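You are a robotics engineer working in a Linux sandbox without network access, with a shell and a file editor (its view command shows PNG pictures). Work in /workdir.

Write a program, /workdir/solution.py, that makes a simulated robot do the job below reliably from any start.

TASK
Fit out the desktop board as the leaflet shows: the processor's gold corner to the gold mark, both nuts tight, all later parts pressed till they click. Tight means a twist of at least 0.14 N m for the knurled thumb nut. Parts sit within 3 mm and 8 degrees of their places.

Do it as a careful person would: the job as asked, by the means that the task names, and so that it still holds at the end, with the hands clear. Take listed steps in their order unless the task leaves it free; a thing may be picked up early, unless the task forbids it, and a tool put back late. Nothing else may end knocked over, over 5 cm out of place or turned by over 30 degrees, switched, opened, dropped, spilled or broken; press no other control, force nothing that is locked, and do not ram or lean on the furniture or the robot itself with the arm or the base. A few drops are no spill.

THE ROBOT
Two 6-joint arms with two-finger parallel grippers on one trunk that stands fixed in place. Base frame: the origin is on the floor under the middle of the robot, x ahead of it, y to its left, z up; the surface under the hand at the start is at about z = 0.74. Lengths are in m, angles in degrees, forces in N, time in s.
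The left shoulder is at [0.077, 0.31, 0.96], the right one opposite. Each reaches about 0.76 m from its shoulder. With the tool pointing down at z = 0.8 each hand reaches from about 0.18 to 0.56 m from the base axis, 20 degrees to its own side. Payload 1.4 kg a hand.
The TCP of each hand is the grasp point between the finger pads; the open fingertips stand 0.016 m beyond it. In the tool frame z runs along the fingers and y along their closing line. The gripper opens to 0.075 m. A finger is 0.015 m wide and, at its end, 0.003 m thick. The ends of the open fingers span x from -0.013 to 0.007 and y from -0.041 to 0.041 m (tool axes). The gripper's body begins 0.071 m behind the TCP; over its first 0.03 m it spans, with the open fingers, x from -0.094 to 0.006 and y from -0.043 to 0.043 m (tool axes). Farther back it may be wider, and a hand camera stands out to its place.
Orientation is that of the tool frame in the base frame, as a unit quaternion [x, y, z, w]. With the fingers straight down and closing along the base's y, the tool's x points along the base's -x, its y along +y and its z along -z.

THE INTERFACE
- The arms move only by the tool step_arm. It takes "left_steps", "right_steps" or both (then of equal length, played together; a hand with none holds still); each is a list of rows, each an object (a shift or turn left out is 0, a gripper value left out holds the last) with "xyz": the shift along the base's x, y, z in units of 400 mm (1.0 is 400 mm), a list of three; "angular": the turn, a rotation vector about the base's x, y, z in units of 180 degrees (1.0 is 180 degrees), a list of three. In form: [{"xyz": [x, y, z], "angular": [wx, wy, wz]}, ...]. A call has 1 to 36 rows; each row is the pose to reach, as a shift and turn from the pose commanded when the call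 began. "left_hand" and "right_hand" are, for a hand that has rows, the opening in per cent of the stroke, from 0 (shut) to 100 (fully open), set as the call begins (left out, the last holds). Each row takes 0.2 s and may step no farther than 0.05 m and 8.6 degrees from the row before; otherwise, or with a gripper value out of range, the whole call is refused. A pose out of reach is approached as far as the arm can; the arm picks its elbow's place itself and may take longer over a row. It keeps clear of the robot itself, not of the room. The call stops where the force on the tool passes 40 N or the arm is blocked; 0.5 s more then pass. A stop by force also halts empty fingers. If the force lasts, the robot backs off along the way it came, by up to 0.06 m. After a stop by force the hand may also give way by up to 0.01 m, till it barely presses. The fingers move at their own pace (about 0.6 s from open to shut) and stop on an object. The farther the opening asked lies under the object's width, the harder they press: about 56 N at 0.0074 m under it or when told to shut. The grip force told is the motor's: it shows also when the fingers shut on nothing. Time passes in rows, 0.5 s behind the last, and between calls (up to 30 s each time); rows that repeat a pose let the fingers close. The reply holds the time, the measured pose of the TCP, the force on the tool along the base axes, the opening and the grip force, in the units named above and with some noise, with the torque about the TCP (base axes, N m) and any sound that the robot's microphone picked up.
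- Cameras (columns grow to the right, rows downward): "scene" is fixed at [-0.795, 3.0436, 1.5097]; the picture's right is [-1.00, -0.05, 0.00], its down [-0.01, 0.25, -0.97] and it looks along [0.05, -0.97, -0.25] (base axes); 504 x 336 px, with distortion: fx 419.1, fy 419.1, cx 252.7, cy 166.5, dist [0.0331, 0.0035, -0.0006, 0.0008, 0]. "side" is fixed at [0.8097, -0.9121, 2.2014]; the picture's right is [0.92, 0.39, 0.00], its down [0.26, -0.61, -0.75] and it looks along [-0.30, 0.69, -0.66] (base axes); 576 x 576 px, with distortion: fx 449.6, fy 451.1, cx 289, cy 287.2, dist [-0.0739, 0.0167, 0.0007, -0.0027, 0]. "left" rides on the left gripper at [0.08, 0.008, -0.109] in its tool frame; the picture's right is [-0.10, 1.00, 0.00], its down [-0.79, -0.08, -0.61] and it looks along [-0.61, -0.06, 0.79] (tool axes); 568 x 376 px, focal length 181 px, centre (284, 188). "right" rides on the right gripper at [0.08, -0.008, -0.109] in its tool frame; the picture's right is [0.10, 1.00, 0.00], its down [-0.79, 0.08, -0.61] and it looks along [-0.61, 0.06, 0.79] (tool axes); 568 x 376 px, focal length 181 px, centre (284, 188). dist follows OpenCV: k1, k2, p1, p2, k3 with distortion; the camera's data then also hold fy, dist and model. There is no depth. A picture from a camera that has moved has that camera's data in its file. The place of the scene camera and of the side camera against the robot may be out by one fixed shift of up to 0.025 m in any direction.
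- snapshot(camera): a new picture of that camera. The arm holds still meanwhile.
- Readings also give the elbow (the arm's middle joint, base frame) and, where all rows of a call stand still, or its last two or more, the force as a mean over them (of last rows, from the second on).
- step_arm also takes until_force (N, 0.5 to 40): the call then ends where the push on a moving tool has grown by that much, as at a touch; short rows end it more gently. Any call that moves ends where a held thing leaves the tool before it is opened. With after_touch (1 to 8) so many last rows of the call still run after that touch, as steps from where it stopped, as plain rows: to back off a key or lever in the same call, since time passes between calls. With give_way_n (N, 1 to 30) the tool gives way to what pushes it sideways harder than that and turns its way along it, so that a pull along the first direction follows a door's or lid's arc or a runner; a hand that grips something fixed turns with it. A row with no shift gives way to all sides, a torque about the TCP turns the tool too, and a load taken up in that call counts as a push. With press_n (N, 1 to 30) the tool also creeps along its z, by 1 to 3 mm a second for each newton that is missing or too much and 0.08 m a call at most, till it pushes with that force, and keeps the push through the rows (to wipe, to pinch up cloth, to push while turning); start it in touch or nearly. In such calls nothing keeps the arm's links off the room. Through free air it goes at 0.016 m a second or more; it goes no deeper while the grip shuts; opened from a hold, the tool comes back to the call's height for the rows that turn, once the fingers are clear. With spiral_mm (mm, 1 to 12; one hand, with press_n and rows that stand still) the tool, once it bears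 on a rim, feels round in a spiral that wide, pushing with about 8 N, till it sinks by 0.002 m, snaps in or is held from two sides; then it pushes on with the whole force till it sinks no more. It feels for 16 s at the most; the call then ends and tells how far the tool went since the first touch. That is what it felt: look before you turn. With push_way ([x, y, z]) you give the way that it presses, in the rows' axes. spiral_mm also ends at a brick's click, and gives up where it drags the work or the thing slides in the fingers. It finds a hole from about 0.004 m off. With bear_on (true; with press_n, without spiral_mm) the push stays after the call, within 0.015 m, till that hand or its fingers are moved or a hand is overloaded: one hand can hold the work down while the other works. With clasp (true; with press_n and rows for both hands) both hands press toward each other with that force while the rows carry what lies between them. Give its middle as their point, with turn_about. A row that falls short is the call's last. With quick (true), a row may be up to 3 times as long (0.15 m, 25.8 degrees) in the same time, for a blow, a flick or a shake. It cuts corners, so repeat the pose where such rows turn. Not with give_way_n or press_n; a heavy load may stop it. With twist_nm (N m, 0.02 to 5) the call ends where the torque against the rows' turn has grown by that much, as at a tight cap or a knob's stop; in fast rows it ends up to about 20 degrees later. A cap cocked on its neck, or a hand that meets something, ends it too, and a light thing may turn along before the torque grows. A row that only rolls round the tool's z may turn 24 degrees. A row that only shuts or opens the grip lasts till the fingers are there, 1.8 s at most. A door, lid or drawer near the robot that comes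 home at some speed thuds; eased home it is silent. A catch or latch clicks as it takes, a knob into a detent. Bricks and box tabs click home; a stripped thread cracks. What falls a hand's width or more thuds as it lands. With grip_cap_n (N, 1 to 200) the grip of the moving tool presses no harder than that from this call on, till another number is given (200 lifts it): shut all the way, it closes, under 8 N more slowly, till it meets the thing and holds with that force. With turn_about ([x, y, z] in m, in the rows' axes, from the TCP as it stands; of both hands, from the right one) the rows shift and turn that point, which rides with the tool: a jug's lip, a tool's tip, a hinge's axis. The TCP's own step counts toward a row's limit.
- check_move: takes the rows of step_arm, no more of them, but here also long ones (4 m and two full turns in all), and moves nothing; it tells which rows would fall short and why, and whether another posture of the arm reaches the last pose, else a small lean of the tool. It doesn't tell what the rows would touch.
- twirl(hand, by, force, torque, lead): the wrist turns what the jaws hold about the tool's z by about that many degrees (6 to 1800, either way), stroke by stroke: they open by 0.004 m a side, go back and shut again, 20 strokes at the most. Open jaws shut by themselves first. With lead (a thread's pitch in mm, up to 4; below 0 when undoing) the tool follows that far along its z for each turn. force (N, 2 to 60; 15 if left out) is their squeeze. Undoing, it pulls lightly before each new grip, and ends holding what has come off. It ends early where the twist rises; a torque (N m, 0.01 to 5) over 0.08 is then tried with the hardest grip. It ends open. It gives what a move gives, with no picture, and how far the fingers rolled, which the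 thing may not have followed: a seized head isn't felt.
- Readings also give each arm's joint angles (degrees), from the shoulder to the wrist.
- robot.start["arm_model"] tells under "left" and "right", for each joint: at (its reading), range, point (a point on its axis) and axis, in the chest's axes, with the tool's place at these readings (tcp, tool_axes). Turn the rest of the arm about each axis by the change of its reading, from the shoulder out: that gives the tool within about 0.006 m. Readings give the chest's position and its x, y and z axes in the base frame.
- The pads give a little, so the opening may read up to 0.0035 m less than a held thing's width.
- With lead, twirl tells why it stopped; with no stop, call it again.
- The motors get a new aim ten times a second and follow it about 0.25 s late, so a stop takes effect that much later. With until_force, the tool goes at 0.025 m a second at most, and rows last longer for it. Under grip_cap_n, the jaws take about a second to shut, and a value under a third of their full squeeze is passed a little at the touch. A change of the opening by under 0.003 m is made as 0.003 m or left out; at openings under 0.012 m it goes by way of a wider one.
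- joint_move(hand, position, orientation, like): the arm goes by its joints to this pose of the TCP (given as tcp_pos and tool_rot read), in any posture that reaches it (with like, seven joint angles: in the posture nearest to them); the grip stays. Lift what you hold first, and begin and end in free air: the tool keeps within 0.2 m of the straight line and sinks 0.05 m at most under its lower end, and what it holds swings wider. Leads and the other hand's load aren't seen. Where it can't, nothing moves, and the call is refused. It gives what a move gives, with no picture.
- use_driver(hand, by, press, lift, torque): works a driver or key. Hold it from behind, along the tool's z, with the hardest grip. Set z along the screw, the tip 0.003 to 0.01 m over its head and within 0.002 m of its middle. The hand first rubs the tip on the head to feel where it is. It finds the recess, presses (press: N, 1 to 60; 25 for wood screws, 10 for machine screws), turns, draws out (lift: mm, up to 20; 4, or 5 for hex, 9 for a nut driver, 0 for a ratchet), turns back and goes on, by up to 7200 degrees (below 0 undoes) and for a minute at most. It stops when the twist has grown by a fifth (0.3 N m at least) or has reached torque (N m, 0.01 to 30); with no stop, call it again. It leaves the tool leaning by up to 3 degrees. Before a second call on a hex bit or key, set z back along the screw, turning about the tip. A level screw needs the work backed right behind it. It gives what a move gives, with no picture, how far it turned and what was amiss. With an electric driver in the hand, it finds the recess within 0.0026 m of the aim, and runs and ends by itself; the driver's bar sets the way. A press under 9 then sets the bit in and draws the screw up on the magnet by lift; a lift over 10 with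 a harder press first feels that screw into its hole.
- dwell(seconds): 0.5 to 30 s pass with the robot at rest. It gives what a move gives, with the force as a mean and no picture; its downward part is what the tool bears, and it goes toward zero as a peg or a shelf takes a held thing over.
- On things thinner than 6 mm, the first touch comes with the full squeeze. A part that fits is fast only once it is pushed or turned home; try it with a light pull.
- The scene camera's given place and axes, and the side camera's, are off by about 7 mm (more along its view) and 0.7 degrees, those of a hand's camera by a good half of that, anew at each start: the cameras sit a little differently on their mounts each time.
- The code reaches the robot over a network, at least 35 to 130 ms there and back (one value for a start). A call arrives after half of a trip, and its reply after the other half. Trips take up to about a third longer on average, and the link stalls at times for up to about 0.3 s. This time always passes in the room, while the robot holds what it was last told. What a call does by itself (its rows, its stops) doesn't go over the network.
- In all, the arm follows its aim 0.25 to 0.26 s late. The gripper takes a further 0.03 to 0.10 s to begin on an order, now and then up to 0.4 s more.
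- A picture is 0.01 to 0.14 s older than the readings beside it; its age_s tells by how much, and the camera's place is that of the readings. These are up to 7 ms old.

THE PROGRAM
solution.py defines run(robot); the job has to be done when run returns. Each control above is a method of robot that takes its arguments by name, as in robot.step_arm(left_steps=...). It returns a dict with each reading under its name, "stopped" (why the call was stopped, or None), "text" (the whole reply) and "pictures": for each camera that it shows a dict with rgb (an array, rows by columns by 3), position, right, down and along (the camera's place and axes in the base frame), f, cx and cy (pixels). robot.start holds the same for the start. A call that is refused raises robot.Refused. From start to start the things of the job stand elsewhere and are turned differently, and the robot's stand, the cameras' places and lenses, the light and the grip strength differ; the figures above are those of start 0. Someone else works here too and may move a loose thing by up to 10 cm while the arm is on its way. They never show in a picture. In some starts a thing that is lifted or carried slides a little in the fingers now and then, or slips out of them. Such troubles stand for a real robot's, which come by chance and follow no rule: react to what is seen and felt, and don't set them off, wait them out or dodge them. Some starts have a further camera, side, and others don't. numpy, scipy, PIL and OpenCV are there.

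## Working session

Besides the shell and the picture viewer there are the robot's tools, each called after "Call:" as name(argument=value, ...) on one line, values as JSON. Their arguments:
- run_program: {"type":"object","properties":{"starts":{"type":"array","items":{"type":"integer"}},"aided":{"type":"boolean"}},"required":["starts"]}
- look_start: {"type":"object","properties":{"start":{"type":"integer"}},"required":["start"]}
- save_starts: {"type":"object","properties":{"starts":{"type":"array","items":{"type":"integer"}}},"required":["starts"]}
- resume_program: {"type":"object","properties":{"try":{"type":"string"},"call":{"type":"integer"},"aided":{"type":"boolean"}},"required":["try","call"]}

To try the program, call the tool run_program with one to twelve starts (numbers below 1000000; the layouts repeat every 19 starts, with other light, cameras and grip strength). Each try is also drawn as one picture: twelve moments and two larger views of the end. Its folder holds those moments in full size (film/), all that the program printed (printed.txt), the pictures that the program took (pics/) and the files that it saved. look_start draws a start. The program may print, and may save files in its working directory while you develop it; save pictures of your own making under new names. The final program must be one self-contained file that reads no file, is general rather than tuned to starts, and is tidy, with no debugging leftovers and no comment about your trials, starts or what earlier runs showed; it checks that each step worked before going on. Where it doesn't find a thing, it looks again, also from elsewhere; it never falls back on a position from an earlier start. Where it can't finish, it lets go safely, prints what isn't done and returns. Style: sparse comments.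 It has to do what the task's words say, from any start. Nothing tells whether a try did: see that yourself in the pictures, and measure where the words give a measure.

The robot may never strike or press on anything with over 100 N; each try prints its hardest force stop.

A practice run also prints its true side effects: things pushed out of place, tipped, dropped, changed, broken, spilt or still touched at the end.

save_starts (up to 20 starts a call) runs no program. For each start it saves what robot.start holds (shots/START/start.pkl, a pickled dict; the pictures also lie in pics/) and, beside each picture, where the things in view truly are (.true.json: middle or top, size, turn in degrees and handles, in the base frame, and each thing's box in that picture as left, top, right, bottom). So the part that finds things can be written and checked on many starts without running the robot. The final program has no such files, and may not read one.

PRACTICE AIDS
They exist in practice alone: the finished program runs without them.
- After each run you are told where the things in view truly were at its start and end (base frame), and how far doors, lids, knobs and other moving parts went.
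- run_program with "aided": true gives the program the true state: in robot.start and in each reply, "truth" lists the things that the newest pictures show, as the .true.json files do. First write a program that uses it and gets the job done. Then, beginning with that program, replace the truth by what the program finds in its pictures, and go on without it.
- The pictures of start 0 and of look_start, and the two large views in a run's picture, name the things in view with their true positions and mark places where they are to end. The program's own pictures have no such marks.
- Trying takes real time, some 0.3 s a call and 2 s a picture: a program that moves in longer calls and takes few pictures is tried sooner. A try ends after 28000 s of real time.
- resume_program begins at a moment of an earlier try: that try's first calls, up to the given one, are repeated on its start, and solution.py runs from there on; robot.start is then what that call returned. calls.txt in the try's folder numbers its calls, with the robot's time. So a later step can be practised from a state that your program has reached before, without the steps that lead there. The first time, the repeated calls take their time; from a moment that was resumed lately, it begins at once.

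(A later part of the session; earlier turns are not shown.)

```bash
cd /workdir; ls; ls src; wc -l src/*; cat t161.py | head -60
```

```text
__pycache__
b.sh
boards.pkl
caldata.pkl
data
dev
e1.py
e10.py
e2.py
e20.py
e21.py
e22.py
e23.py
e24.py
e25.py
e3.py
e4.py
e5.py
e6.py
e7.py
e8.py
e9.py
final.py
kin8.pkl
look.py
mk.sh
n.sh
o1.txt
o2.txt
o3.txt
pics
poses8.pkl
pv.py
runs
sfm.py
sfm8.pkl
shots
show.py
solution.py
src
start0
t100.py
t101.py
t102.py
t103.py
t104.py
t105.py
t106.py
t107.py
t108.py
t109.py
t110.py
t111.py
t112.py
t113.py
t114.py
t115.py
t116.py
t117.py
t118.py
t119.py
t120.py
t121.py
t122.py
t123.py
t124.py
t125.py
t126.py
t127.py
t128.py
t129.py
t130.py
t131.py
t132.py
t140.py
t141.py
t142.py
t143.py
t144.py
t145.py
t146.py
t147.py
t148.py
t150.py
t151.py
t152.py
t153.py
t154.py
t155.py
t156.py
t160.py
t161.py
t162.py
t163.py
t164.py
t165.py
t166.py
t167.py
t46.py
t50.py
t51.py
t52.py
t53.py
t54.py
t55.py
t56.py
t57.py
t58.py
t59.py
t60.py
t61.py
t62.py
t65.py
t66.py
t67.py
t68.py
t69.py
t70.py
t71.py
t72.py
t73.py
t74.py
t75.py
t76.py
t77.py
t78.py
t79.py
t80.py
t81.py
t82.py
t83.py
t84.py
t85.py
t86.py
t87.py
t88.py
t89.py
t90.py
t91.py
t92.py
t93.py
t94.py
t95.py
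t96.py
t97.py
t98.py
t99.py
tab.py
tools
v
vw.py
x10.py
x11.py
x12.py
x13.py
x14.py
x15.py
x16.py
x5.py
x6.py
x7.py
x8.py
x9.py
xlib.py
a_geom.py
b_render.py
c_models.py
d_track.py
e_calib.py
f_arm.py
g_terrain.py
h_find.py
h_seek.py
i_kinds.py
j_scene.py
k_grasp.py
l_plan.py
m_hand.py
n_look.py
o_pick.py
p_seat.py
q_job.py
z_dev.py
   162 src/a_geom.py
   131 src/b_render.py
   192 src/c_models.py
   162 src/d_track.py
   161 src/e_calib.py
   105 src/f_arm.py
    96 src/g_terrain.py
   210 src/h_find.py
   117 src/h_seek.py
   106 src/i_kinds.py
   214 src/j_scene.py
   117 src/k_grasp.py
   263 src/l_plan.py
   275 src/m_hand.py
   370 src/n_look.py
   330 src/o_pick.py
   265 src/p_seat.py
   175 src/q_job.py
   126 src/z_dev.py
  3577 total
exec(open('tools/dev.py').read())
for run,st,n,side,goal,op in (('049_start151','after_clock_cell',1035,'right',None,None),('049_start134','after_clock_cell',1029,'right',1031,0)):
    job=job_of(run,st);S,L,R=logs(run,n-3,n+3);rep={m:r for m,name,kw,r in L if name!='snapshot'}
    for s,h in job.hands.items():
        h.q=h.aim=read_angles(rep[n],s);h.opening=rep[n][s+'_grip_width'];h.part=None
    h=job.hands[side];terrain=job.scene.terrain()
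    g=h.parking if goal is None else read_angles(rep[goal],side)
    f=nth(job,'fan',0);ft=Terrain([(f.model,f.T)],0)
    up,down=h.way_up(h.q,terrain,h.opening),h.way_up(g,terrain,h.opening)[::-1]
    across=h.route(up[-1],down[0],terrain,h.opening,0)
    print(run,h.tool[:3,3],'q',h.q/DEG,len(up),len(across),len(down))
    stops=[*up,*across[1:]]
    for a,b in zip(stops,stops[1:]):
        p=np.linspace(a,b,12 if len(stops)>3 else 30);T=h.tools(p)
        print((T[-1,:3,3]*1e3).round(),(b/DEG).round(),(ft.clearance(T,h.balls())*1e3).round().astype(int))
```

```bash
cd /workdir; cat src/q_job.py; cat src/z_dev.py; cat x16.py
```

```text
# ---------------------------------------------------------------- the job

PATIENCE = 1400


class Job(Fitter):
    def fetch(self, part):
        """Picks a part up. Tells the hand that holds it."""
        for hand in self.hands.values():
            if hand.part is part:
                return hand
        if any(hand.part for hand in self.hands.values()):
            raise Stuck('a hand is not free')
        part.fetches, places = part.fetches + 1, []
        while len(places) < 18 and sum(norm(place - places[-1]) < 0.008 for place in places) < 8:
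            self.locate(part)
            places.append(part.middle)
            hand = None if self.make_room(part) else self.pick(part, self.planner(part))
            if hand:
                part.fetches = 0
                return hand
        part.decoys.append(places[-1])
        part.lose(places[-1])
        raise Stuck('the %s could not be picked up' % part.kind.name)

    def make_room(self, part):
        """Lays the video card down elsewhere if it stands before a part that is hard to get at. Tells whether it did."""
        card = self.scene.parts[-1]
        if card.state != 'home' or part.state != 'loose' or card.T is None:
            return False
        hard = part.fetches > 1 or part.misses > 1 or len(part.drags) > 1 or beyond_reach(part.middle) > 0.035
        if not hard or norm(card.middle - part.middle) > 0.17 or part.middle[0] < card.middle[0] - 0.02:
            return False
        self.lay_down(self.arrange(card)[0])
        return True

    def arrange(self, part):
        """Fetches the part and passes it on till a hand can seat it. Tells that hand, the seat that it can reach, and the terrain."""
        hand, misses = self.fetch(part), 0
        planner = self.planner(part)
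        for _ in range(7):
            self.in_hand(hand, [hand.look()], self.scene.around())
            cost, seat = self.seating(hand, planner.terrain, self.scene.board)
            step = planner.best({hand.side: (hand.grasp, np.zeros(1), cost)})
            note('next', cost, step.cost, step.taker is not None, step.rest is not None)
            if step.side is None or misses > 2:
                break
            if step.rest is not None:
                self.set_down(hand, step.rest, planner.terrain)
                hand = self.fetch(part)
                planner = self.planner(part)
            elif step.taker is None:
                return hand, seat, planner.terrain
            elif self.hand_over(hand, step, planner.terrain):
                hand = hand.other
            else:
                planner.grasps.shun(step.taker.G[0])
                planner, misses = self.planner(part), misses + 1
        raise Stuck('there is no way to get the %s to its place' % part.kind.name)

    def insert(self, part):
        """Brings a part into its seat and lets go of it."""
        part.layings = 0
        for offsets in np.split(SEARCH, 3):
            hand, seat, terrain = self.arrange(part)
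            if self.seat(hand, seat, terrain, offsets):
                if not part.fast and self.sits(part, hand.look()):
                    part.fast = not part.kind.clicks and not part.kind.stop
                return
        self.grasps(part.kind).shun(hand.grasp.G[0])
        raise Stuck('the %s does not go into its place' % part.kind.name)

    def waits(self, part):
        """Whether a nut is run down and has to wait for the other one, so that the cooler stays level."""
        fellows = [p for p in self.scene.parts if p.kind is part.kind and p.state != 'seated']
        return part.state == 'seated' and part.turns > LOOSE_TURNS and bool(fellows)

    def fasten(self, part):
        if part.kind.stop:
            alone = any(p.kind is part.kind and p.state != 'seated' for p in self.scene.parts)
            return self.screw(part, LOOSE_TURNS if alone else MOST_TURNS)
        for _ in range(2):
            hand = self.press_home(part)
            if part.fast or not self.sits(part, hand.look()):
                return
        if part.kind.name == 'clock cell':
            self.roll(part)
        part.state = 'seated' if part.fast else 'astray'

    def free_hands(self):
        for hand in list(self.hands.values()) * 2:
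            try:
                if hand.part is not None:
                    self.lay_down(hand)
            except Slipped:
                self.mislay(hand)
            except Exception as trouble:
                note('STUCK', trouble if isinstance(trouble, Stuck) else traceback.format_exc()[-700:])
                print('The %s hand cannot let go: %s' % (hand.side, trouble))

    def mislay(self, hand):
        """Gives up a part that has left the fingers."""
        part, place = hand.part, apply(hand.load, hand.part.model.middle)
        note('SLIP', part.kind.name, hand.load)
        hand.part = None
        part.lose(np.r_[place[:2], TABLE_Z + 0.01])
        hand.glide(shifted(hand.tool, 0.02 * Z))

    def fit_part(self, part):
        """Some tries to bring a part into its seat and make it fast."""
        for _ in range(3):
            if part.fast or self.waits(part) or part.spent > PATIENCE:
                return
            began = self.hands['left'].reply['t']
            try:
                if part.state != 'seated':
                    self.insert(part)
                if part.state == 'seated' and not part.fast:
                    self.fasten(part)
            except Slipped as slip:
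                self.mislay(slip.hand)
            except Exception as trouble:
                note('STUCK', trouble if isinstance(trouble, Stuck) else traceback.format_exc()[-700:])
                print('Trouble with the %s: %s' % (part.kind.name, trouble))
                self.free_hands()
            part.spent += self.hands['left'].reply['t'] - began

    def mend(self):
        """Refits a part that has been heard to pop out of its seat. The tall ones are the likeliest."""
        fast = [part for part in self.scene.parts if part.fast and part.kind.clicks]
        if sum(hand.clicks for hand in self.hands.values()) >= len(fast):
            return
        note('POPPED')
        for part in sorted(fast, key=lambda p: -p.T[2, 3] - p.model.high[2])[:5]:
            if all(self.sits(part, view) for view in self.close_up(part, ())):
                self.press_home(part)
                part.fast, found = True, part.fast
            else:
                part.fast, part.spent, found = False, 0, True
                self.fit_part(part)
            if found:
                break
        self.hands['left'].clicks = sum(part.fast for part in fast) - self.hands['right'].clicks

    def work(self):
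        self.survey()
        for step in self.steps:
            parts = [part for part in self.scene.parts if part.kind in step]
            for part in parts * 3:
                self.fit_part(part)
            self.mend()
            if not all(part.fast for part in self.scene.parts if part.kind in step or part.state in ('seated', 'astray')):
                raise Stuck('a step of the leaflet could not be finished')

    def withdraw(self):
        """Lets go of everything and takes the hands out of the way."""
        for hand in self.hands.values():
            try:
                self.free_hands()
                hand.park(self.scene.terrain() if self.scene else Terrain([], 0.83))
            except Exception as trouble:
                print('The %s hand stays where it is: %s' % (hand.side, trouble))


def run(robot):
    job = Job(robot)
    try:
        job.work()
    except Exception as trouble:
        print('Stopped:', trouble)
    job.withdraw()
    undone = [part.kind.name for part in job.scene.parts if not part.fast] if job.scene else ['everything']
    print('Not done: ' + ', '.join(undone) if undone else 'The board is fitted out.')

import pickle, time, os, traceback, resource
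np.set_printoptions(precision=2, suppress=True, linewidth=170)
class Budget(BaseException): pass
BEGAN = time.time(); LIMIT = []; LOG = []; NOW = [0, 0]; SHOTS = []
class Spy:
    def __init__(s, robot, n=0): s._r, s.start, s.Refused, s.n = robot, robot.start, robot.Refused, n
    def __getattr__(s, name):
        def call(**kw):
            s.n += 1
            if LIMIT and (s.n > LIMIT[0] or time.time() > LIMIT[1]): LIMIT.clear(); s.n -= 1; raise Budget()
            r = getattr(s._r, name)(**kw)
            if name == 'snapshot': TRUTH[:] = (lambda t: t['things'] if isinstance(t, dict) else t)(r.get('truth') or [])
            NOW[:] = s.n, r.get('t', NOW[1])
            t = ' | '.join(x for x in extra(r).split(' | ') if 'allow a turn' not in x and 'so far' not in x).replace('; the commanded pose is now the measured one','') if name != 'snapshot' else ''
            if t: note('!!', t[:300])
            LOG.append((s.n, name, {k: v for k, v in kw.items() if 'steps' not in k}, {k: v for k, v in r.items() if k != 'pictures'}))
            return r
        return call
    def __reduce__(s): return (int, (s.n,))
def extra(r):
    return ' | '.join(l for l in r['text'].split('\n') if not re.match(r'(t:|chest|(left|right)[_ ](tcp_pos|tool_rot|ft_|grip_w|finger_f|joint|elbow|mean))', l))
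def plain(o): return {k: v for k, v in o.__dict__.items()}
import sys,types
def _register():
    m=sys.modules['sol']=types.ModuleType('sol');m.__dict__.update(globals())
    for c in list(globals().values()):
        if isinstance(c,type) and c.__module__==__name__: c.__module__='sol'
        if isinstance(c,types.FunctionType) and c.__module__==__name__: c.__module__='sol'
def dump(o,name): _register();pickle.dump(o,open(name,'wb'))
class _Load(pickle.Unpickler):
    def find_class(s,m,n): return globals()[n] if m in('sol','__main__') and n in globals() else super().find_class(m,n)
def undump(name): _register();return _Load(open(name,'rb')).load()
def mmdeg(d): return np.r_[d[:3]*1e3,d[3:]/DEG]

def fmt(a):
    if isinstance(a,list) and a and isinstance(a[0],float): return ' '.join('%.1f'%x for x in a)+';'
    if isinstance(a,(list,tuple)): return '('+' '.join(fmt(x) for x in a)+')'
    if isinstance(a,np.ndarray):
        if a.shape==(4,4): return 'at%s z%s y%s'%((a[:3,3]*1e3).round().astype(int),a[:3,2].round(2),a[:3,1].round(2))
        if a.shape==(6,) and a.dtype.kind=='i': return ''.join('+' if x>0 else '-' for x in a)
        if a.shape==(6,): return str(mmdeg(a).round(1))
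        return str((a*1e3).round(1))+'mm' if a.dtype.kind=='f' and abs(a).max()<.09 else str(a.round(2))
    if isinstance(a,(float,np.floating)): return '%.1fmm'%(a*1e3) if 0<abs(a)<.09 else '%.2f'%a if abs(a)<20 else '%.0f'%a
    return str(a)
RUNS=[];TRUTH=[]
NAMES={'processor':'processor','socket frame':'frame','cooler':'finned','thumb nut':'nut','fan':'cooler fan','memory stick':'memory','start button':'start','security module':'secur'}
def err(part,T):
    th=TRUTH
    if not th: return ''
    m=apply(T,part.model.middle);th=[t for t in th if NAMES.get(part.kind.name,part.kind.name) in t['name']]
    if not th: return 'E?'
    t=min(th,key=lambda t:norm(m-t['centre']))
    return 'E(%.0f %.0f %.0f t%.0f/%.0f)'%(*(m-t['centre'])*1e3,np.arccos(np.clip(T[2,2],-1,1))/DEG,t['tilt'])
def note(*a,view=None,show=()):
    if a[0]=='run': return RUNS.append(a[1:]+(NOW[0],))
    open('notes.txt','a').write('%d %.0fs '%tuple(NOW)+' '.join(fmt(x) for x in a)+'\n')
    if view is not None: SHOTS.append((NOW[0],a[0],dict(plain(view),hand=None,arm=None,palm=None,backdrop=None,strange=None,blocked=None,pixels=cv2.imencode('.jpg',view.pixels,[1,94,cv2.IMWRITE_JPEG_SAMPLING_FACTOR,cv2.IMWRITE_JPEG_SAMPLING_FACTOR_444])[1]),[([k.name for k in JOB[0].kinds if k.model is m],T) for m,T in show]))
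JOB=[]
def save(job,name='state',logs=True):
    lib=job.library;job.library={};sc=job.scene
    if sc:
        for v in sc.views: v.backdrop=v.strange=None
        keep=sc.views,sc.floor;sc.floor=None
        if name!='after_survey': sc.views=[]
    dump(job,name+'.pkl');job.library=lib
    if sc: sc.views,sc.floor=keep
    if SHOTS or LOG: dump((SHOTS,LOG,RUNS),'log_%05d.pkl'%NOW[0]);SHOTS.clear();LOG.clear();RUNS.clear()
    note('saved',name,'cpu %.0f'%time.process_time(),'rss %d'%(resource.getrusage(0).ru_maxrss>>10))
def logs(run,a=0,b=99999):
    import glob
    out=[[],[],[]];first=0
    for f in sorted(glob.glob(glob.glob('/workdir/runs/%s*'%run)[0]+'/log_*.pkl')):
        last=int(f[-9:-4])
        if last>=a and first<=b:
            for o,x in zip(out,undump(f)): o+=x
        first=last
    return out
def resume(robot,path):
    KINDS=leaflet();job=undump(path);spy=Spy(robot,job.hands['left'].robot);JOB[:]=[job]
    for h in job.hands.values(): h.robot=spy
    for k in job.kinds:
        new=[n for st in KINDS for n in st if n.name==k.name][0];k.__dict__.update(new.__dict__)
    for p in job.scene.parts: p.model=p.kind.model;p.__dict__.setdefault('presses',0);p.__dict__.setdefault('layings',0);p.drags=[d for d in p.__dict__.get('drags',[]) if isinstance(d,tuple)];p.__dict__.setdefault('fetches',0);p.__dict__.setdefault('misses',0);p.__dict__.setdefault('spent',0);p.__dict__.setdefault('pressed',[])
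    job.scene.floor=Terrain([(BOARD,job.scene.board)]+job.scene.pads)
    for h in job.hands.values(): h.__dict__.setdefault('adrift',False);h.__dict__.setdefault('unsure',0);h.__dict__.setdefault('board',None)
    return job
def begin(robot):
    job=Job(Spy(robot));JOB[:]=[job];return job
def shot(view,name): cv2.imwrite(name+'.png',view.pixels[::-1,::-1,::-1])

def guard(job,f):
    import traceback
    try: f()
    except Exception as e: note('EXC',traceback.format_exc()[-500:] if not isinstance(e,Stuck) else repr(e));print('EXC',repr(e)[:200],NOW)
    save(job)
def nth(job,name,k):
    kind=[q for q in job.kinds if q.name==name][0];return [p for p in job.scene.parts if p.kind is kind][k]

def whole(job,names=None,skip=(),budget=210,minutes=85):
    res=[]
    for step in job.steps:
        parts=[p for p in job.scene.parts if p.kind in step]
        for part in parts+parts[:1]*bool(step[0].stop):
            kind=part.kind;k=[p for p in parts if p.kind is kind].index(part)
            if names and not any(kind.name.startswith(n) for n in names) and part.state!='seated':
                job.scene.walls.append((kind.model,job.scene.board@part.seat));continue
            if part.fast or kind.name in skip or time.time()>BEGAN+minutes*60: continue
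            note('=====',kind.name,k);t=NOW[0];LIMIT[:]=[t+budget+(160 if kind.stop else 0),BEGAN+minutes*60+240]
            try: job.fit_part(part)
            except (Exception,Budget) as e: note('EXC',traceback.format_exc()[-600:] if not isinstance(e,(Stuck,Budget)) else repr(e))
            LIMIT.clear();ok=part.fast or job.waits(part);res.append('%s:%d'%(kind.name[:4] if ok else kind.name[:4].upper(),NOW[0]-t))
            if not ok:
                note('FAILED' if time.time()<BEGAN+minutes*60+240 else 'TIME',kind.name)
                if time.time()>BEGAN+minutes*60: break
                for h in job.hands.values():
                    if h.part is not None:
                        try: h.glide(shifted(h.tool,.02*Z));job.lay_down(h)
                        except Exception as e:
                            note('DROPPED',repr(e))
                            if h.part is not None: h.part.lose(None);h.part=None
                            h.grip(.075)
                if kind.name=='cooler': skip=skip+('thumb nut','fan')
                if kind.name=='thumb nut': skip=skip+('thumb nut',)
            save(job,'after_'+kind.name.replace(' ','_')+str(k or ''),False)
    note('RESULT',' '.join(res));print(' '.join(res));save(job)
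LATE=('memory','secur','buzz','start','wire','netw','video')
def run(robot):
    job=begin(robot);m=re.search(r'start(\d+)',os.getcwd());late=int(m[1])%2 if m else int(robot.start['left_tcp_pos'][0]*1e4)%2
    print('late' if late else 'early',os.getcwd()[-30:])
    guard(job,lambda:(job.survey(),save(job,'after_survey'),whole(job,LATE if late else None,skip=('thumb nut',),budget=260,minutes=48)))
```

```bash
cd /workdir; (ulimit -v 3000000; timeout 200 python3 -u t161.py 2>&1 | tail -40); python3 final.py /tmp/f.py; (cd /tmp; python3 -c "import f; print('ok')"); cat src/p_seat.py
```

```text
049_start151 [0.6  0.03 0.82] q [ 36.    66.64 -44.81  36.77  -2.49 -73.9 ] 1 2 1
[ 269. -454.  976.] [-35.   7.   8.  76.  -1.  -0.] [26 26 26 24 26 26 26 26 26 26 26 26 26 26 26 26 26 26 26 26 26 26 26 26 26 26 26 26 26 26]
049_start134 [ 0.58 -0.11  0.79] q [  7.8   79.65 -62.39  72.68  28.29 104.6 ] 3 4 3
[ 581. -105.  808.] [  8.  78. -62.  73.  28. 105.] [ 8  9  9  9  9 10 11 14 13 14 14 14]
[ 585. -105.  823.] [  8.  76. -62.  73.  28. 105.] [14 14 14 14 14 14 20 20 20 20 21 21]
[ 575. -103.  851.] [ 10.  67. -52.  65.  23.  81.] [21 21 21 21 22 22 23 24 24 25 26 26]
[572. -80. 867.] [ 14.  62. -48.  58.  19.  59.] [26 26 26 26 26 26 26 26 26 26 26 26]
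[ 569. -100.  825.] [ 17.  60. -39.  48.  10.  17.] [26 26 26 26 26 24 24 22 21 22 22 21]
3412 lines
ok


# ---------------------------------------------------------------- seating

SEARCH = MM * np.array([(0, 0, 0)] * 2 + [(r * np.cos(a), r * np.sin(a), 0) for r, a in zip(
    0.6 * np.sqrt(np.arange(2, 24)), np.arange(22) * 137.5 * DEG)])
NUT_OPENING, PITCH, STROKE_STEP, LOOSE_TURNS, MOST_TURNS = 0.032, 0.0008, 6.9 * DEG, 5.9, 12
CELL_OPENING, ROLL_STEP = 0.013, 17 * DEG


class Fitter(Handler):
    """Sets parts into their seats, presses them home and turns the nuts."""

    def line_up(self, hand, entry, terrain, board):
        """Brings the part just over its entry, so that the shoulder alone will lower it in. Tells the board's pose if it could."""
        def miss():
            point = apply(board, entry[:3, 3])
            swing, gap = jacobian(hand.side, hand.q, point)[:3, 1], hand.load[:3, 3] - point
            turn = difference(hand.load, board @ entry)[3:]
            askew = max(abs(turn[2]) * hand.part.kind.foot - 0.0006, 0) + 0.012 * max(norm(turn[:2]) - 2 * DEG, 0)
            note('line up', (gap - swing * gap[2] / swing[2])[:2], gap[2], askew)
            return norm(gap - swing * gap[2] / swing[2]) + max(-gap[2], 0) + max(gap[2] - 0.008, 0) + askew

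        for tries in range(10):
            goal = board @ entry @ inv(hand.grasp.G[0])
            if self.cal.reach(hand.side, goal)[1] < -DEG:
                return None
            q = self.cal.readings(hand.side, goal)
            q[1] += 0.004 / jacobian(hand.side, q, apply(board, entry[:3, 3]))[2, 1]
            hand.run_in(self.cal.tool(hand.side, q), terrain)
            if miss() < 0.0011 + 0.0001 * tries:
                board = self.sight_seat(hand)[0]
                if miss() < 0.0007 + 0.0001 * tries:
                    break
        return board if miss() < 0.005 else None

    def seating(self, hand, terrain, board, near=None):
        """The cost of bringing the held part home in its present grasp, if need be but for a last press, and the best seat."""
        seats = hand.part.seat @ np.vstack([hand.part.kind.seatings, hand.part.kind.cants])
        extra = 0 if near is None else np.where(abs(seats - near).max((1, 2)) < 0.22, 0, np.inf)
        for short in (0, 0.002):
            cost, k = rate_seats(self.cal, hand.side, hand.grasp, shifted(board @ seats, short * Z), terrain, extra)
            if np.isfinite(cost[0]):
                break
        return cost + 1500 * short, seats[k[0]]

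    def present(self, hand, entry, terrain):
        """Holds the part over its entry, where both cameras make it out. Tells the board's pose."""
        self.go(hand, shifted(self.scene.board @ entry, 0.02 * Z) @ inv(hand.grasp.G[0]), terrain)
        places, scores = [], []
        for tries in range(4):
            if tries < 3:
                self.watch(hand, shifted(hand.tool, -0.018 * Z), terrain, places)
            else:
                hand.other.travel(places[np.argmax(scores)], terrain)
            board, fit = self.sight_seat(hand, True)
            places.append(hand.other.tool)
            scores.append(fit.look + fit.share / 2)
            if not self.watching or scores[-1] > 0.72 - 0.05 * tries or tries == 2 and np.argmax(scores) == 2:
                break
        if scores[-1] < 0.5:
            raise Stuck('the %s cannot be made out in the fingers' % hand.part.kind.name)
        return board

    def gone_in(self, hand, seat, depth, terrain, felt=None):
        """Looks whether the held part is inside its seat, or over it with the fingers resting on something: 1 if so, a half if it may be."""
        kind, seen = hand.part.kind, self.sight_seat(hand, False, (0.003, 0.006) if felt is not None else (-0.003, 0.002))[0]
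        miss, shift = difference(hand.load, seen @ seat), self.scene.board @ inv(seen)
        height, aside = miss[2] if felt is None else (felt + 2 * miss[2]) / 3, norm(miss[:2])
        room = terrain.clearance(shift @ hand.tool, opened(FINGER_BALLS, hand.opening))
        note('peck' if felt is not None else 'no click', felt, miss, room, err(hand.part, shift @ hand.load))
        if room < 0.0012 and aside < 0.0012 and height < depth + (0.004 if kind.broad else -0.001):
            return 1
        if felt is None:
            hand.part.presses += 1
            return int(height < depth + min(0.0006 * hand.part.presses - 0.0026, 0.0005) and aside < 0.0025 + 0.002 * kind.broad)
        if kind.tab and miss[2] + aside > 0.0055:
            return 0
        if height < max((depth + kind.stop) / 2 + 0.0005, 0.0036 * kind.clicks) and aside < 0.0025 + kind.clicks * (0.0017 + 0.003 * kind.broad):
            return 1
        return 0.5 * (height < depth - 0.001 and aside < 0.0015)

    def seat(self, hand, seat, terrain, offsets):
        """Tries to set the held part into a seat, which is given in the board's frame. Tells whether it went in and was let go."""
        part, kind = hand.part, hand.part.kind
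        first = hand.grasp.G[0].copy()
        board = self.present(hand, shifted(seat, kind.entry * Z), terrain)
        clicks, hand.unsure = hand.clicks, 0
        for tries, offset in enumerate(offsets):
            distance, angle = kind.apart(hand.grasp.G[0], first)
            if distance > 0.002 or angle > 3 * DEG:
                cost, seat = self.seating(hand, terrain, board, seat)
                if angle > 10 * DEG or np.isinf(cost[0]):
                    break
            level = seat[2, 3] < part.seat[2, 3] + 1e-6
            depth = kind.entry if level else JUST_INSIDE
            firm = level and kind.clicks and norm((apply(inv(hand.grasp.G[0]), ANCHOR))[:2]) < max(0.035, 0.8 * kind.foot)
            board = self.line_up(hand, shifted(seat, depth * Z + offset), terrain, board)
            if board is None or tries and hand.unsure > 2:
                break
            point, clicks = apply(board, seat[:3, 3]), min(clicks, hand.clicks)
            touch = hand.sink(hand.load[2, 3] - point[2] - depth + 0.001, point)
            home = self.cal.readings(hand.side, shifted(self.cal.tool(hand.side, touch), (kind.stop + 0.001 - depth) * Z))
            hand.push(point, (3, touch), (7.5, home))
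            inside = hand.clicks > clicks or self.gone_in(hand, seat, depth, terrain, hand.load[2, 3] - point[2] + 0.0026)
            if inside and firm:
                hand.press((15, 22, 29), point, home, clicks)
            hand.relax(point)
            if inside == 1 and firm and hand.clicks == clicks:
                inside = self.gone_in(hand, seat, depth, terrain)
                if inside and kind.name == 'memory stick':
                    hand.press((35, 41), point, home, clicks)
                    hand.relax(point)
            if inside == 1 or hand.clicks > clicks:
                self.release(hand, shifted(self.scene.board @ part.seat, kind.stop * Z), terrain, 'seated')
                part.fast, part.turns = hand.clicks > clicks, 0
                return True
            hand.glide(shifted(hand.tool, (point[2] + depth + 0.01 - hand.load[2, 3]) * Z))
        hand.glide(shifted(hand.tool, 0.02 * Z))
        if hand.unsure:
            hand.drive(hand.ahead(hand.q + np.outer((0, 0.01, 0.05), SHOULDER) / jacobian(hand.side, hand.q)[2, 1]))
        return False

    def sits(self, part, view):
        """Looks whether a part that was let go sits in its seat, or so that a press can bring it home."""
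        scene, kind, views = self.scene, part.kind, [view]
        high, askew = (kind.entry, 8 * DEG) if kind.clicks else (min(kind.entry / 2, 0.003), 3.5 * DEG)
        while True:
            view, hand = views[-1], self.hands[views[-1].side]
            self.board_in(hand, view)
            board = hand.board
            shift = board @ inv(scene.board)
            T, around = shift @ part.T, [(model, shift @ T) for model, T in scene.around([part])]
            doubts, both = [lying_doubt(part, T, *doubt) for doubt in ((0.7, 1.5, 2, 2), (4, 3, 8, 8))], [view] + self.side_views(hand, board)
            fit = seek(kind, T, *doubts, both, lambda v: v.hand + around)
            miss = fit.T[:3, 3] - T[:3, 3]
            for view in both: note('sits', '%.2f/%.2f/%.1f' % (fit.look, fit.share, fit.seen) + '!' * fit.surprise, difference(fit.T, T), err(part, inv(shift) @ fit.T), view=view, show=[(part.model, fit.T)])
            if fit.sure and norm(miss[:2]) < (0.005 if kind.broad and kind.clicks else 0.002) and miss[2] < high and kind.apart(fit.T, T)[1] < askew:
                return True
            more = self.close_up(part, views) if len(views) < 3 else []
            if not more:
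                break
            views += more
        part.T, part.state = inv(shift) @ fit.T if fit.sure else part.T, 'astray'
        return False

    def press_home(self, part):
        """Presses on a part with the shut fingers till it clicks. Tells the hand that did."""
        terrain, found = self.scene.terrain(), []
        top = part.T[:3, 3].copy()
        top[2] = terrain.height(top, 2)
        yaw, tilt, roll = [g.ravel() * DEG for g in np.meshgrid(np.arange(-30, 31, 15), np.arange(-20, 56, 5), np.arange(-90, 91, 30))]
        for hand in self.hands.values():
            R = pointing(np.arctan2(*(top - shoulder(hand.side))[1::-1]) + yaw, tilt, roll)
            T = pose(R, top - R @ TIP + np.outer(abs(R[:, 2, :2]) @ (0.00625, 0.0027), Z))
            room = np.minimum(*[self.cal.reach(hand.side, shifted(T, rise * Z))[1] for rise in (0, 0.02)])
            free = terrain.clearance(shifted(T, 0.005 * Z), hand_balls(0)[12:])
            cost = np.where((room > DEG) & (free > 0.003), 2 * lack(room, 12 * DEG) + 2 * lack(free, 0.008), np.inf)
            cost += abs(tilt) + 0.3 * abs(roll) + abs(yaw * tilt) + 2 * norm(top - shoulder(hand.side))
            cost += sum(R[:, :, 2] @ way > 0.96 for way in part.pressed)
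            found.append((cost.min(), hand, T[cost.argmin()]))
        cost, hand, T = min(found, key=lambda f: f[0])
        if not np.isfinite(cost):
            raise Stuck('the %s is out of reach for a press' % part.kind.name)
        part.pressed.append(T[:3, 2])
        self.go(hand, shifted(T, 0.02 * Z), terrain, 0)
        self.look(hand)
        T, clicks = hand.board @ inv(self.scene.board) @ T, hand.clicks
        for tries in range(4):
            hand.run_in(shifted(T, 0.004 * Z), terrain)
            if norm(hand.tool[:2, 3] - T[:2, 3]) < 0.0015:
                break
        point = apply(T, TIP)
        home = hand.sink(hand.tool[2, 3] - T[2, 3], point)
        hand.push(point, (5, home))
        hand.press((15, 23, 30, 36, 41), point, home, clicks)
        hand.relax(point)
        hand.glide(shifted(hand.tool, 0.02 * Z))
        part.fast = hand.clicks > clicks
        note('pressed', hand.side, T, part.fast)
        return hand

    def roll(self, part):
        """Turns the round cell in its holder step by step, with a press after each, since it clicks only one way round."""
        terrain, middle, R = self.scene.terrain([part]), part.model.middle, rx(np.arange(4) * ROLL_STEP)
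        seats, faces = part.seat @ pose(R, middle - R @ middle), self.grasps(part.kind)[self.grasps(part.kind).width < 0.005]
        cost = [rate_holds(self.cal, side, faces, self.scene.board @ seats, terrain, LETTING_GO) for side in self.hands]
        cost = np.maximum.accumulate(cost, 1)[:, 1:] + faces.cost - 1.5 * np.arange(3)[:, None]
        if np.isinf(cost.min()):
            return
        side, more, k = np.unravel_index(cost.argmin(), cost.shape)
        hand, stroke = list(self.hands.values())[side], seats[:more + 2] @ inv(faces.G[k])
        note('roll', hand.side, cost.min(), more, self.scene.board @ stroke[0], self.scene.board @ stroke[-1])
        self.go(hand, shifted(self.scene.board @ stroke[0], 0.03 * Z), terrain, CELL_OPENING)
        self.look(hand)
        stroke, point, clicks = hand.board @ stroke, apply(hand.board @ part.seat, middle), hand.clicks
        for _ in range(26 // (more + 1)):
            hand.run_in(shifted(stroke[0], 0.001 * Z), self.scene.terrain(), -Z, 0.018)
            if hand.shut() and hand.opening < 0.0045:
                for T in stroke[1:]:
                    if hand.clicks == clicks:
                        path = hand.line(hand.tool, T, 0.005)
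                        hand.drive(hand.ahead(path) + np.array([hand.bearing(4, point, q) - hand.aim_for(q) for q in path[1:]]))
                        note('rolled', difference(hand.tool, T), hand.opening, err(part, part.T))
                        hand.press((29,), point, hand.q, clicks)
                hand.relax(point)
            hand.grip(CELL_OPENING)
            hand.glide(shifted(hand.tool, 0.022 * Z))
            part.fast = hand.clicks > clicks
            if part.fast:
                break

    def strokes(self, part, home):
        """The hand that can turn a nut the farthest at one go, and its poses in the nut's frame from first to last."""
        terrain, found = self.scene.terrain([part]), []
        for hand, depth, tilt in itertools.product(self.hands.values(), (0.012, 0.009, 0.006), np.arange(-20, 51, 5) * DEG):
            radial = np.arctan2(*(home[:3, 3] - shoulder(hand.side))[1::-1])
            R = pointing(radial + np.arange(22, -23, -1) * STROKE_STEP, tilt)
            T = pose(R, home[:3, 3] + (part.model.high[2] - depth) * Z - R @ ANCHOR)
            room = np.minimum(*[self.cal.reach(hand.side, shifted(T, rise * Z))[1] for rise in (0, 0.03)])
            free = terrain.clearance(T, hand_balls(NUT_OPENING))
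            ease = np.minimum(room / (20 * DEG), free / 0.008)
            for count in (7, 11, 15, 19):
                least = np.lib.stride_tricks.sliding_window_view(ease, count).min(1)
                if least.max() > 0.2:
                    worth = np.log(count) - 2 * lack(least.max(), 1) + 60 * depth - 0.4 * abs(tilt)
                    found.append((worth, hand, inv(home) @ T[least.argmax():][:count]))
        if not found:
            raise Stuck('the nut is out of reach')
        return max(found, key=lambda f: f[0])[1:]

    def screw(self, part, most):
        """Turns a nut stroke by stroke, till it has made so many turns or is tight."""
        home = self.scene.board @ part.seat
        hand, stroke = self.strokes(part, home)
        terrain, stops = self.scene.terrain(), 0
        height = lambda: max(part.kind.stop - PITCH * part.turns, 0)
        note('strokes', hand.side, len(stroke), home @ stroke[0])
        self.go(hand, shifted(home @ stroke[0], (height() + 0.03) * Z), terrain, NUT_OPENING)
        self.look(hand)
        place = pose(home[:3, :3], apply(hand.board, part.seat[:3, 3]))
        hand.run_in(shifted(place @ stroke[0], height() * Z), terrain, -Z, 0.02)
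        while True:
            path = [self.cal.readings(hand.side, T) for T in shifted(place @ stroke, height() * Z)]
            gap = hand.tool[:3, 3] - self.cal.tool(hand.side, path[0])[:3, 3]
            if not hand.shut() or hand.opening < 0.012:
                part.state = 'astray'
                break
            start = hand.tool
            aims = [aim + hand.bearing(3, place[:3, 3], q) - hand.aim_for(q) for aim, q in zip(hand.ahead(path), path[1:])]
            reply = hand.drive(aims, twist_nm=0.2 + 0.08 * stops)
            turned = -difference(hand.tool, start)[5]
            part.turns += turned / (2 * np.pi)
            note('stroke', gap, hand.opening, turned / DEG, reply[hand.side + '_ft_torque'][2] * 100, part.turns)
            stops = stops + 1 if 'torque' in (reply['stopped'] or '') else 0
            part.fast = stops >= (2 if part.turns > LOOSE_TURNS - 0.3 else 4)
            if part.fast or part.turns > most:
                break
            back = path[:max(int(turned / STROKE_STEP), 1)][::-1]
            hand.drive([hand.aim_for(hand.q)] * 3 + hand.ahead([hand.q] + back), opening=NUT_OPENING)
        hand.drive([hand.aim_for(hand.q)] * 3, opening=NUT_OPENING)
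        hand.glide(shifted(hand.tool, 0.035 * Z))
        part.T = shifted(home, height() * Z)
        if part.turns > MOST_TURNS:
            part.state = 'astray'
```

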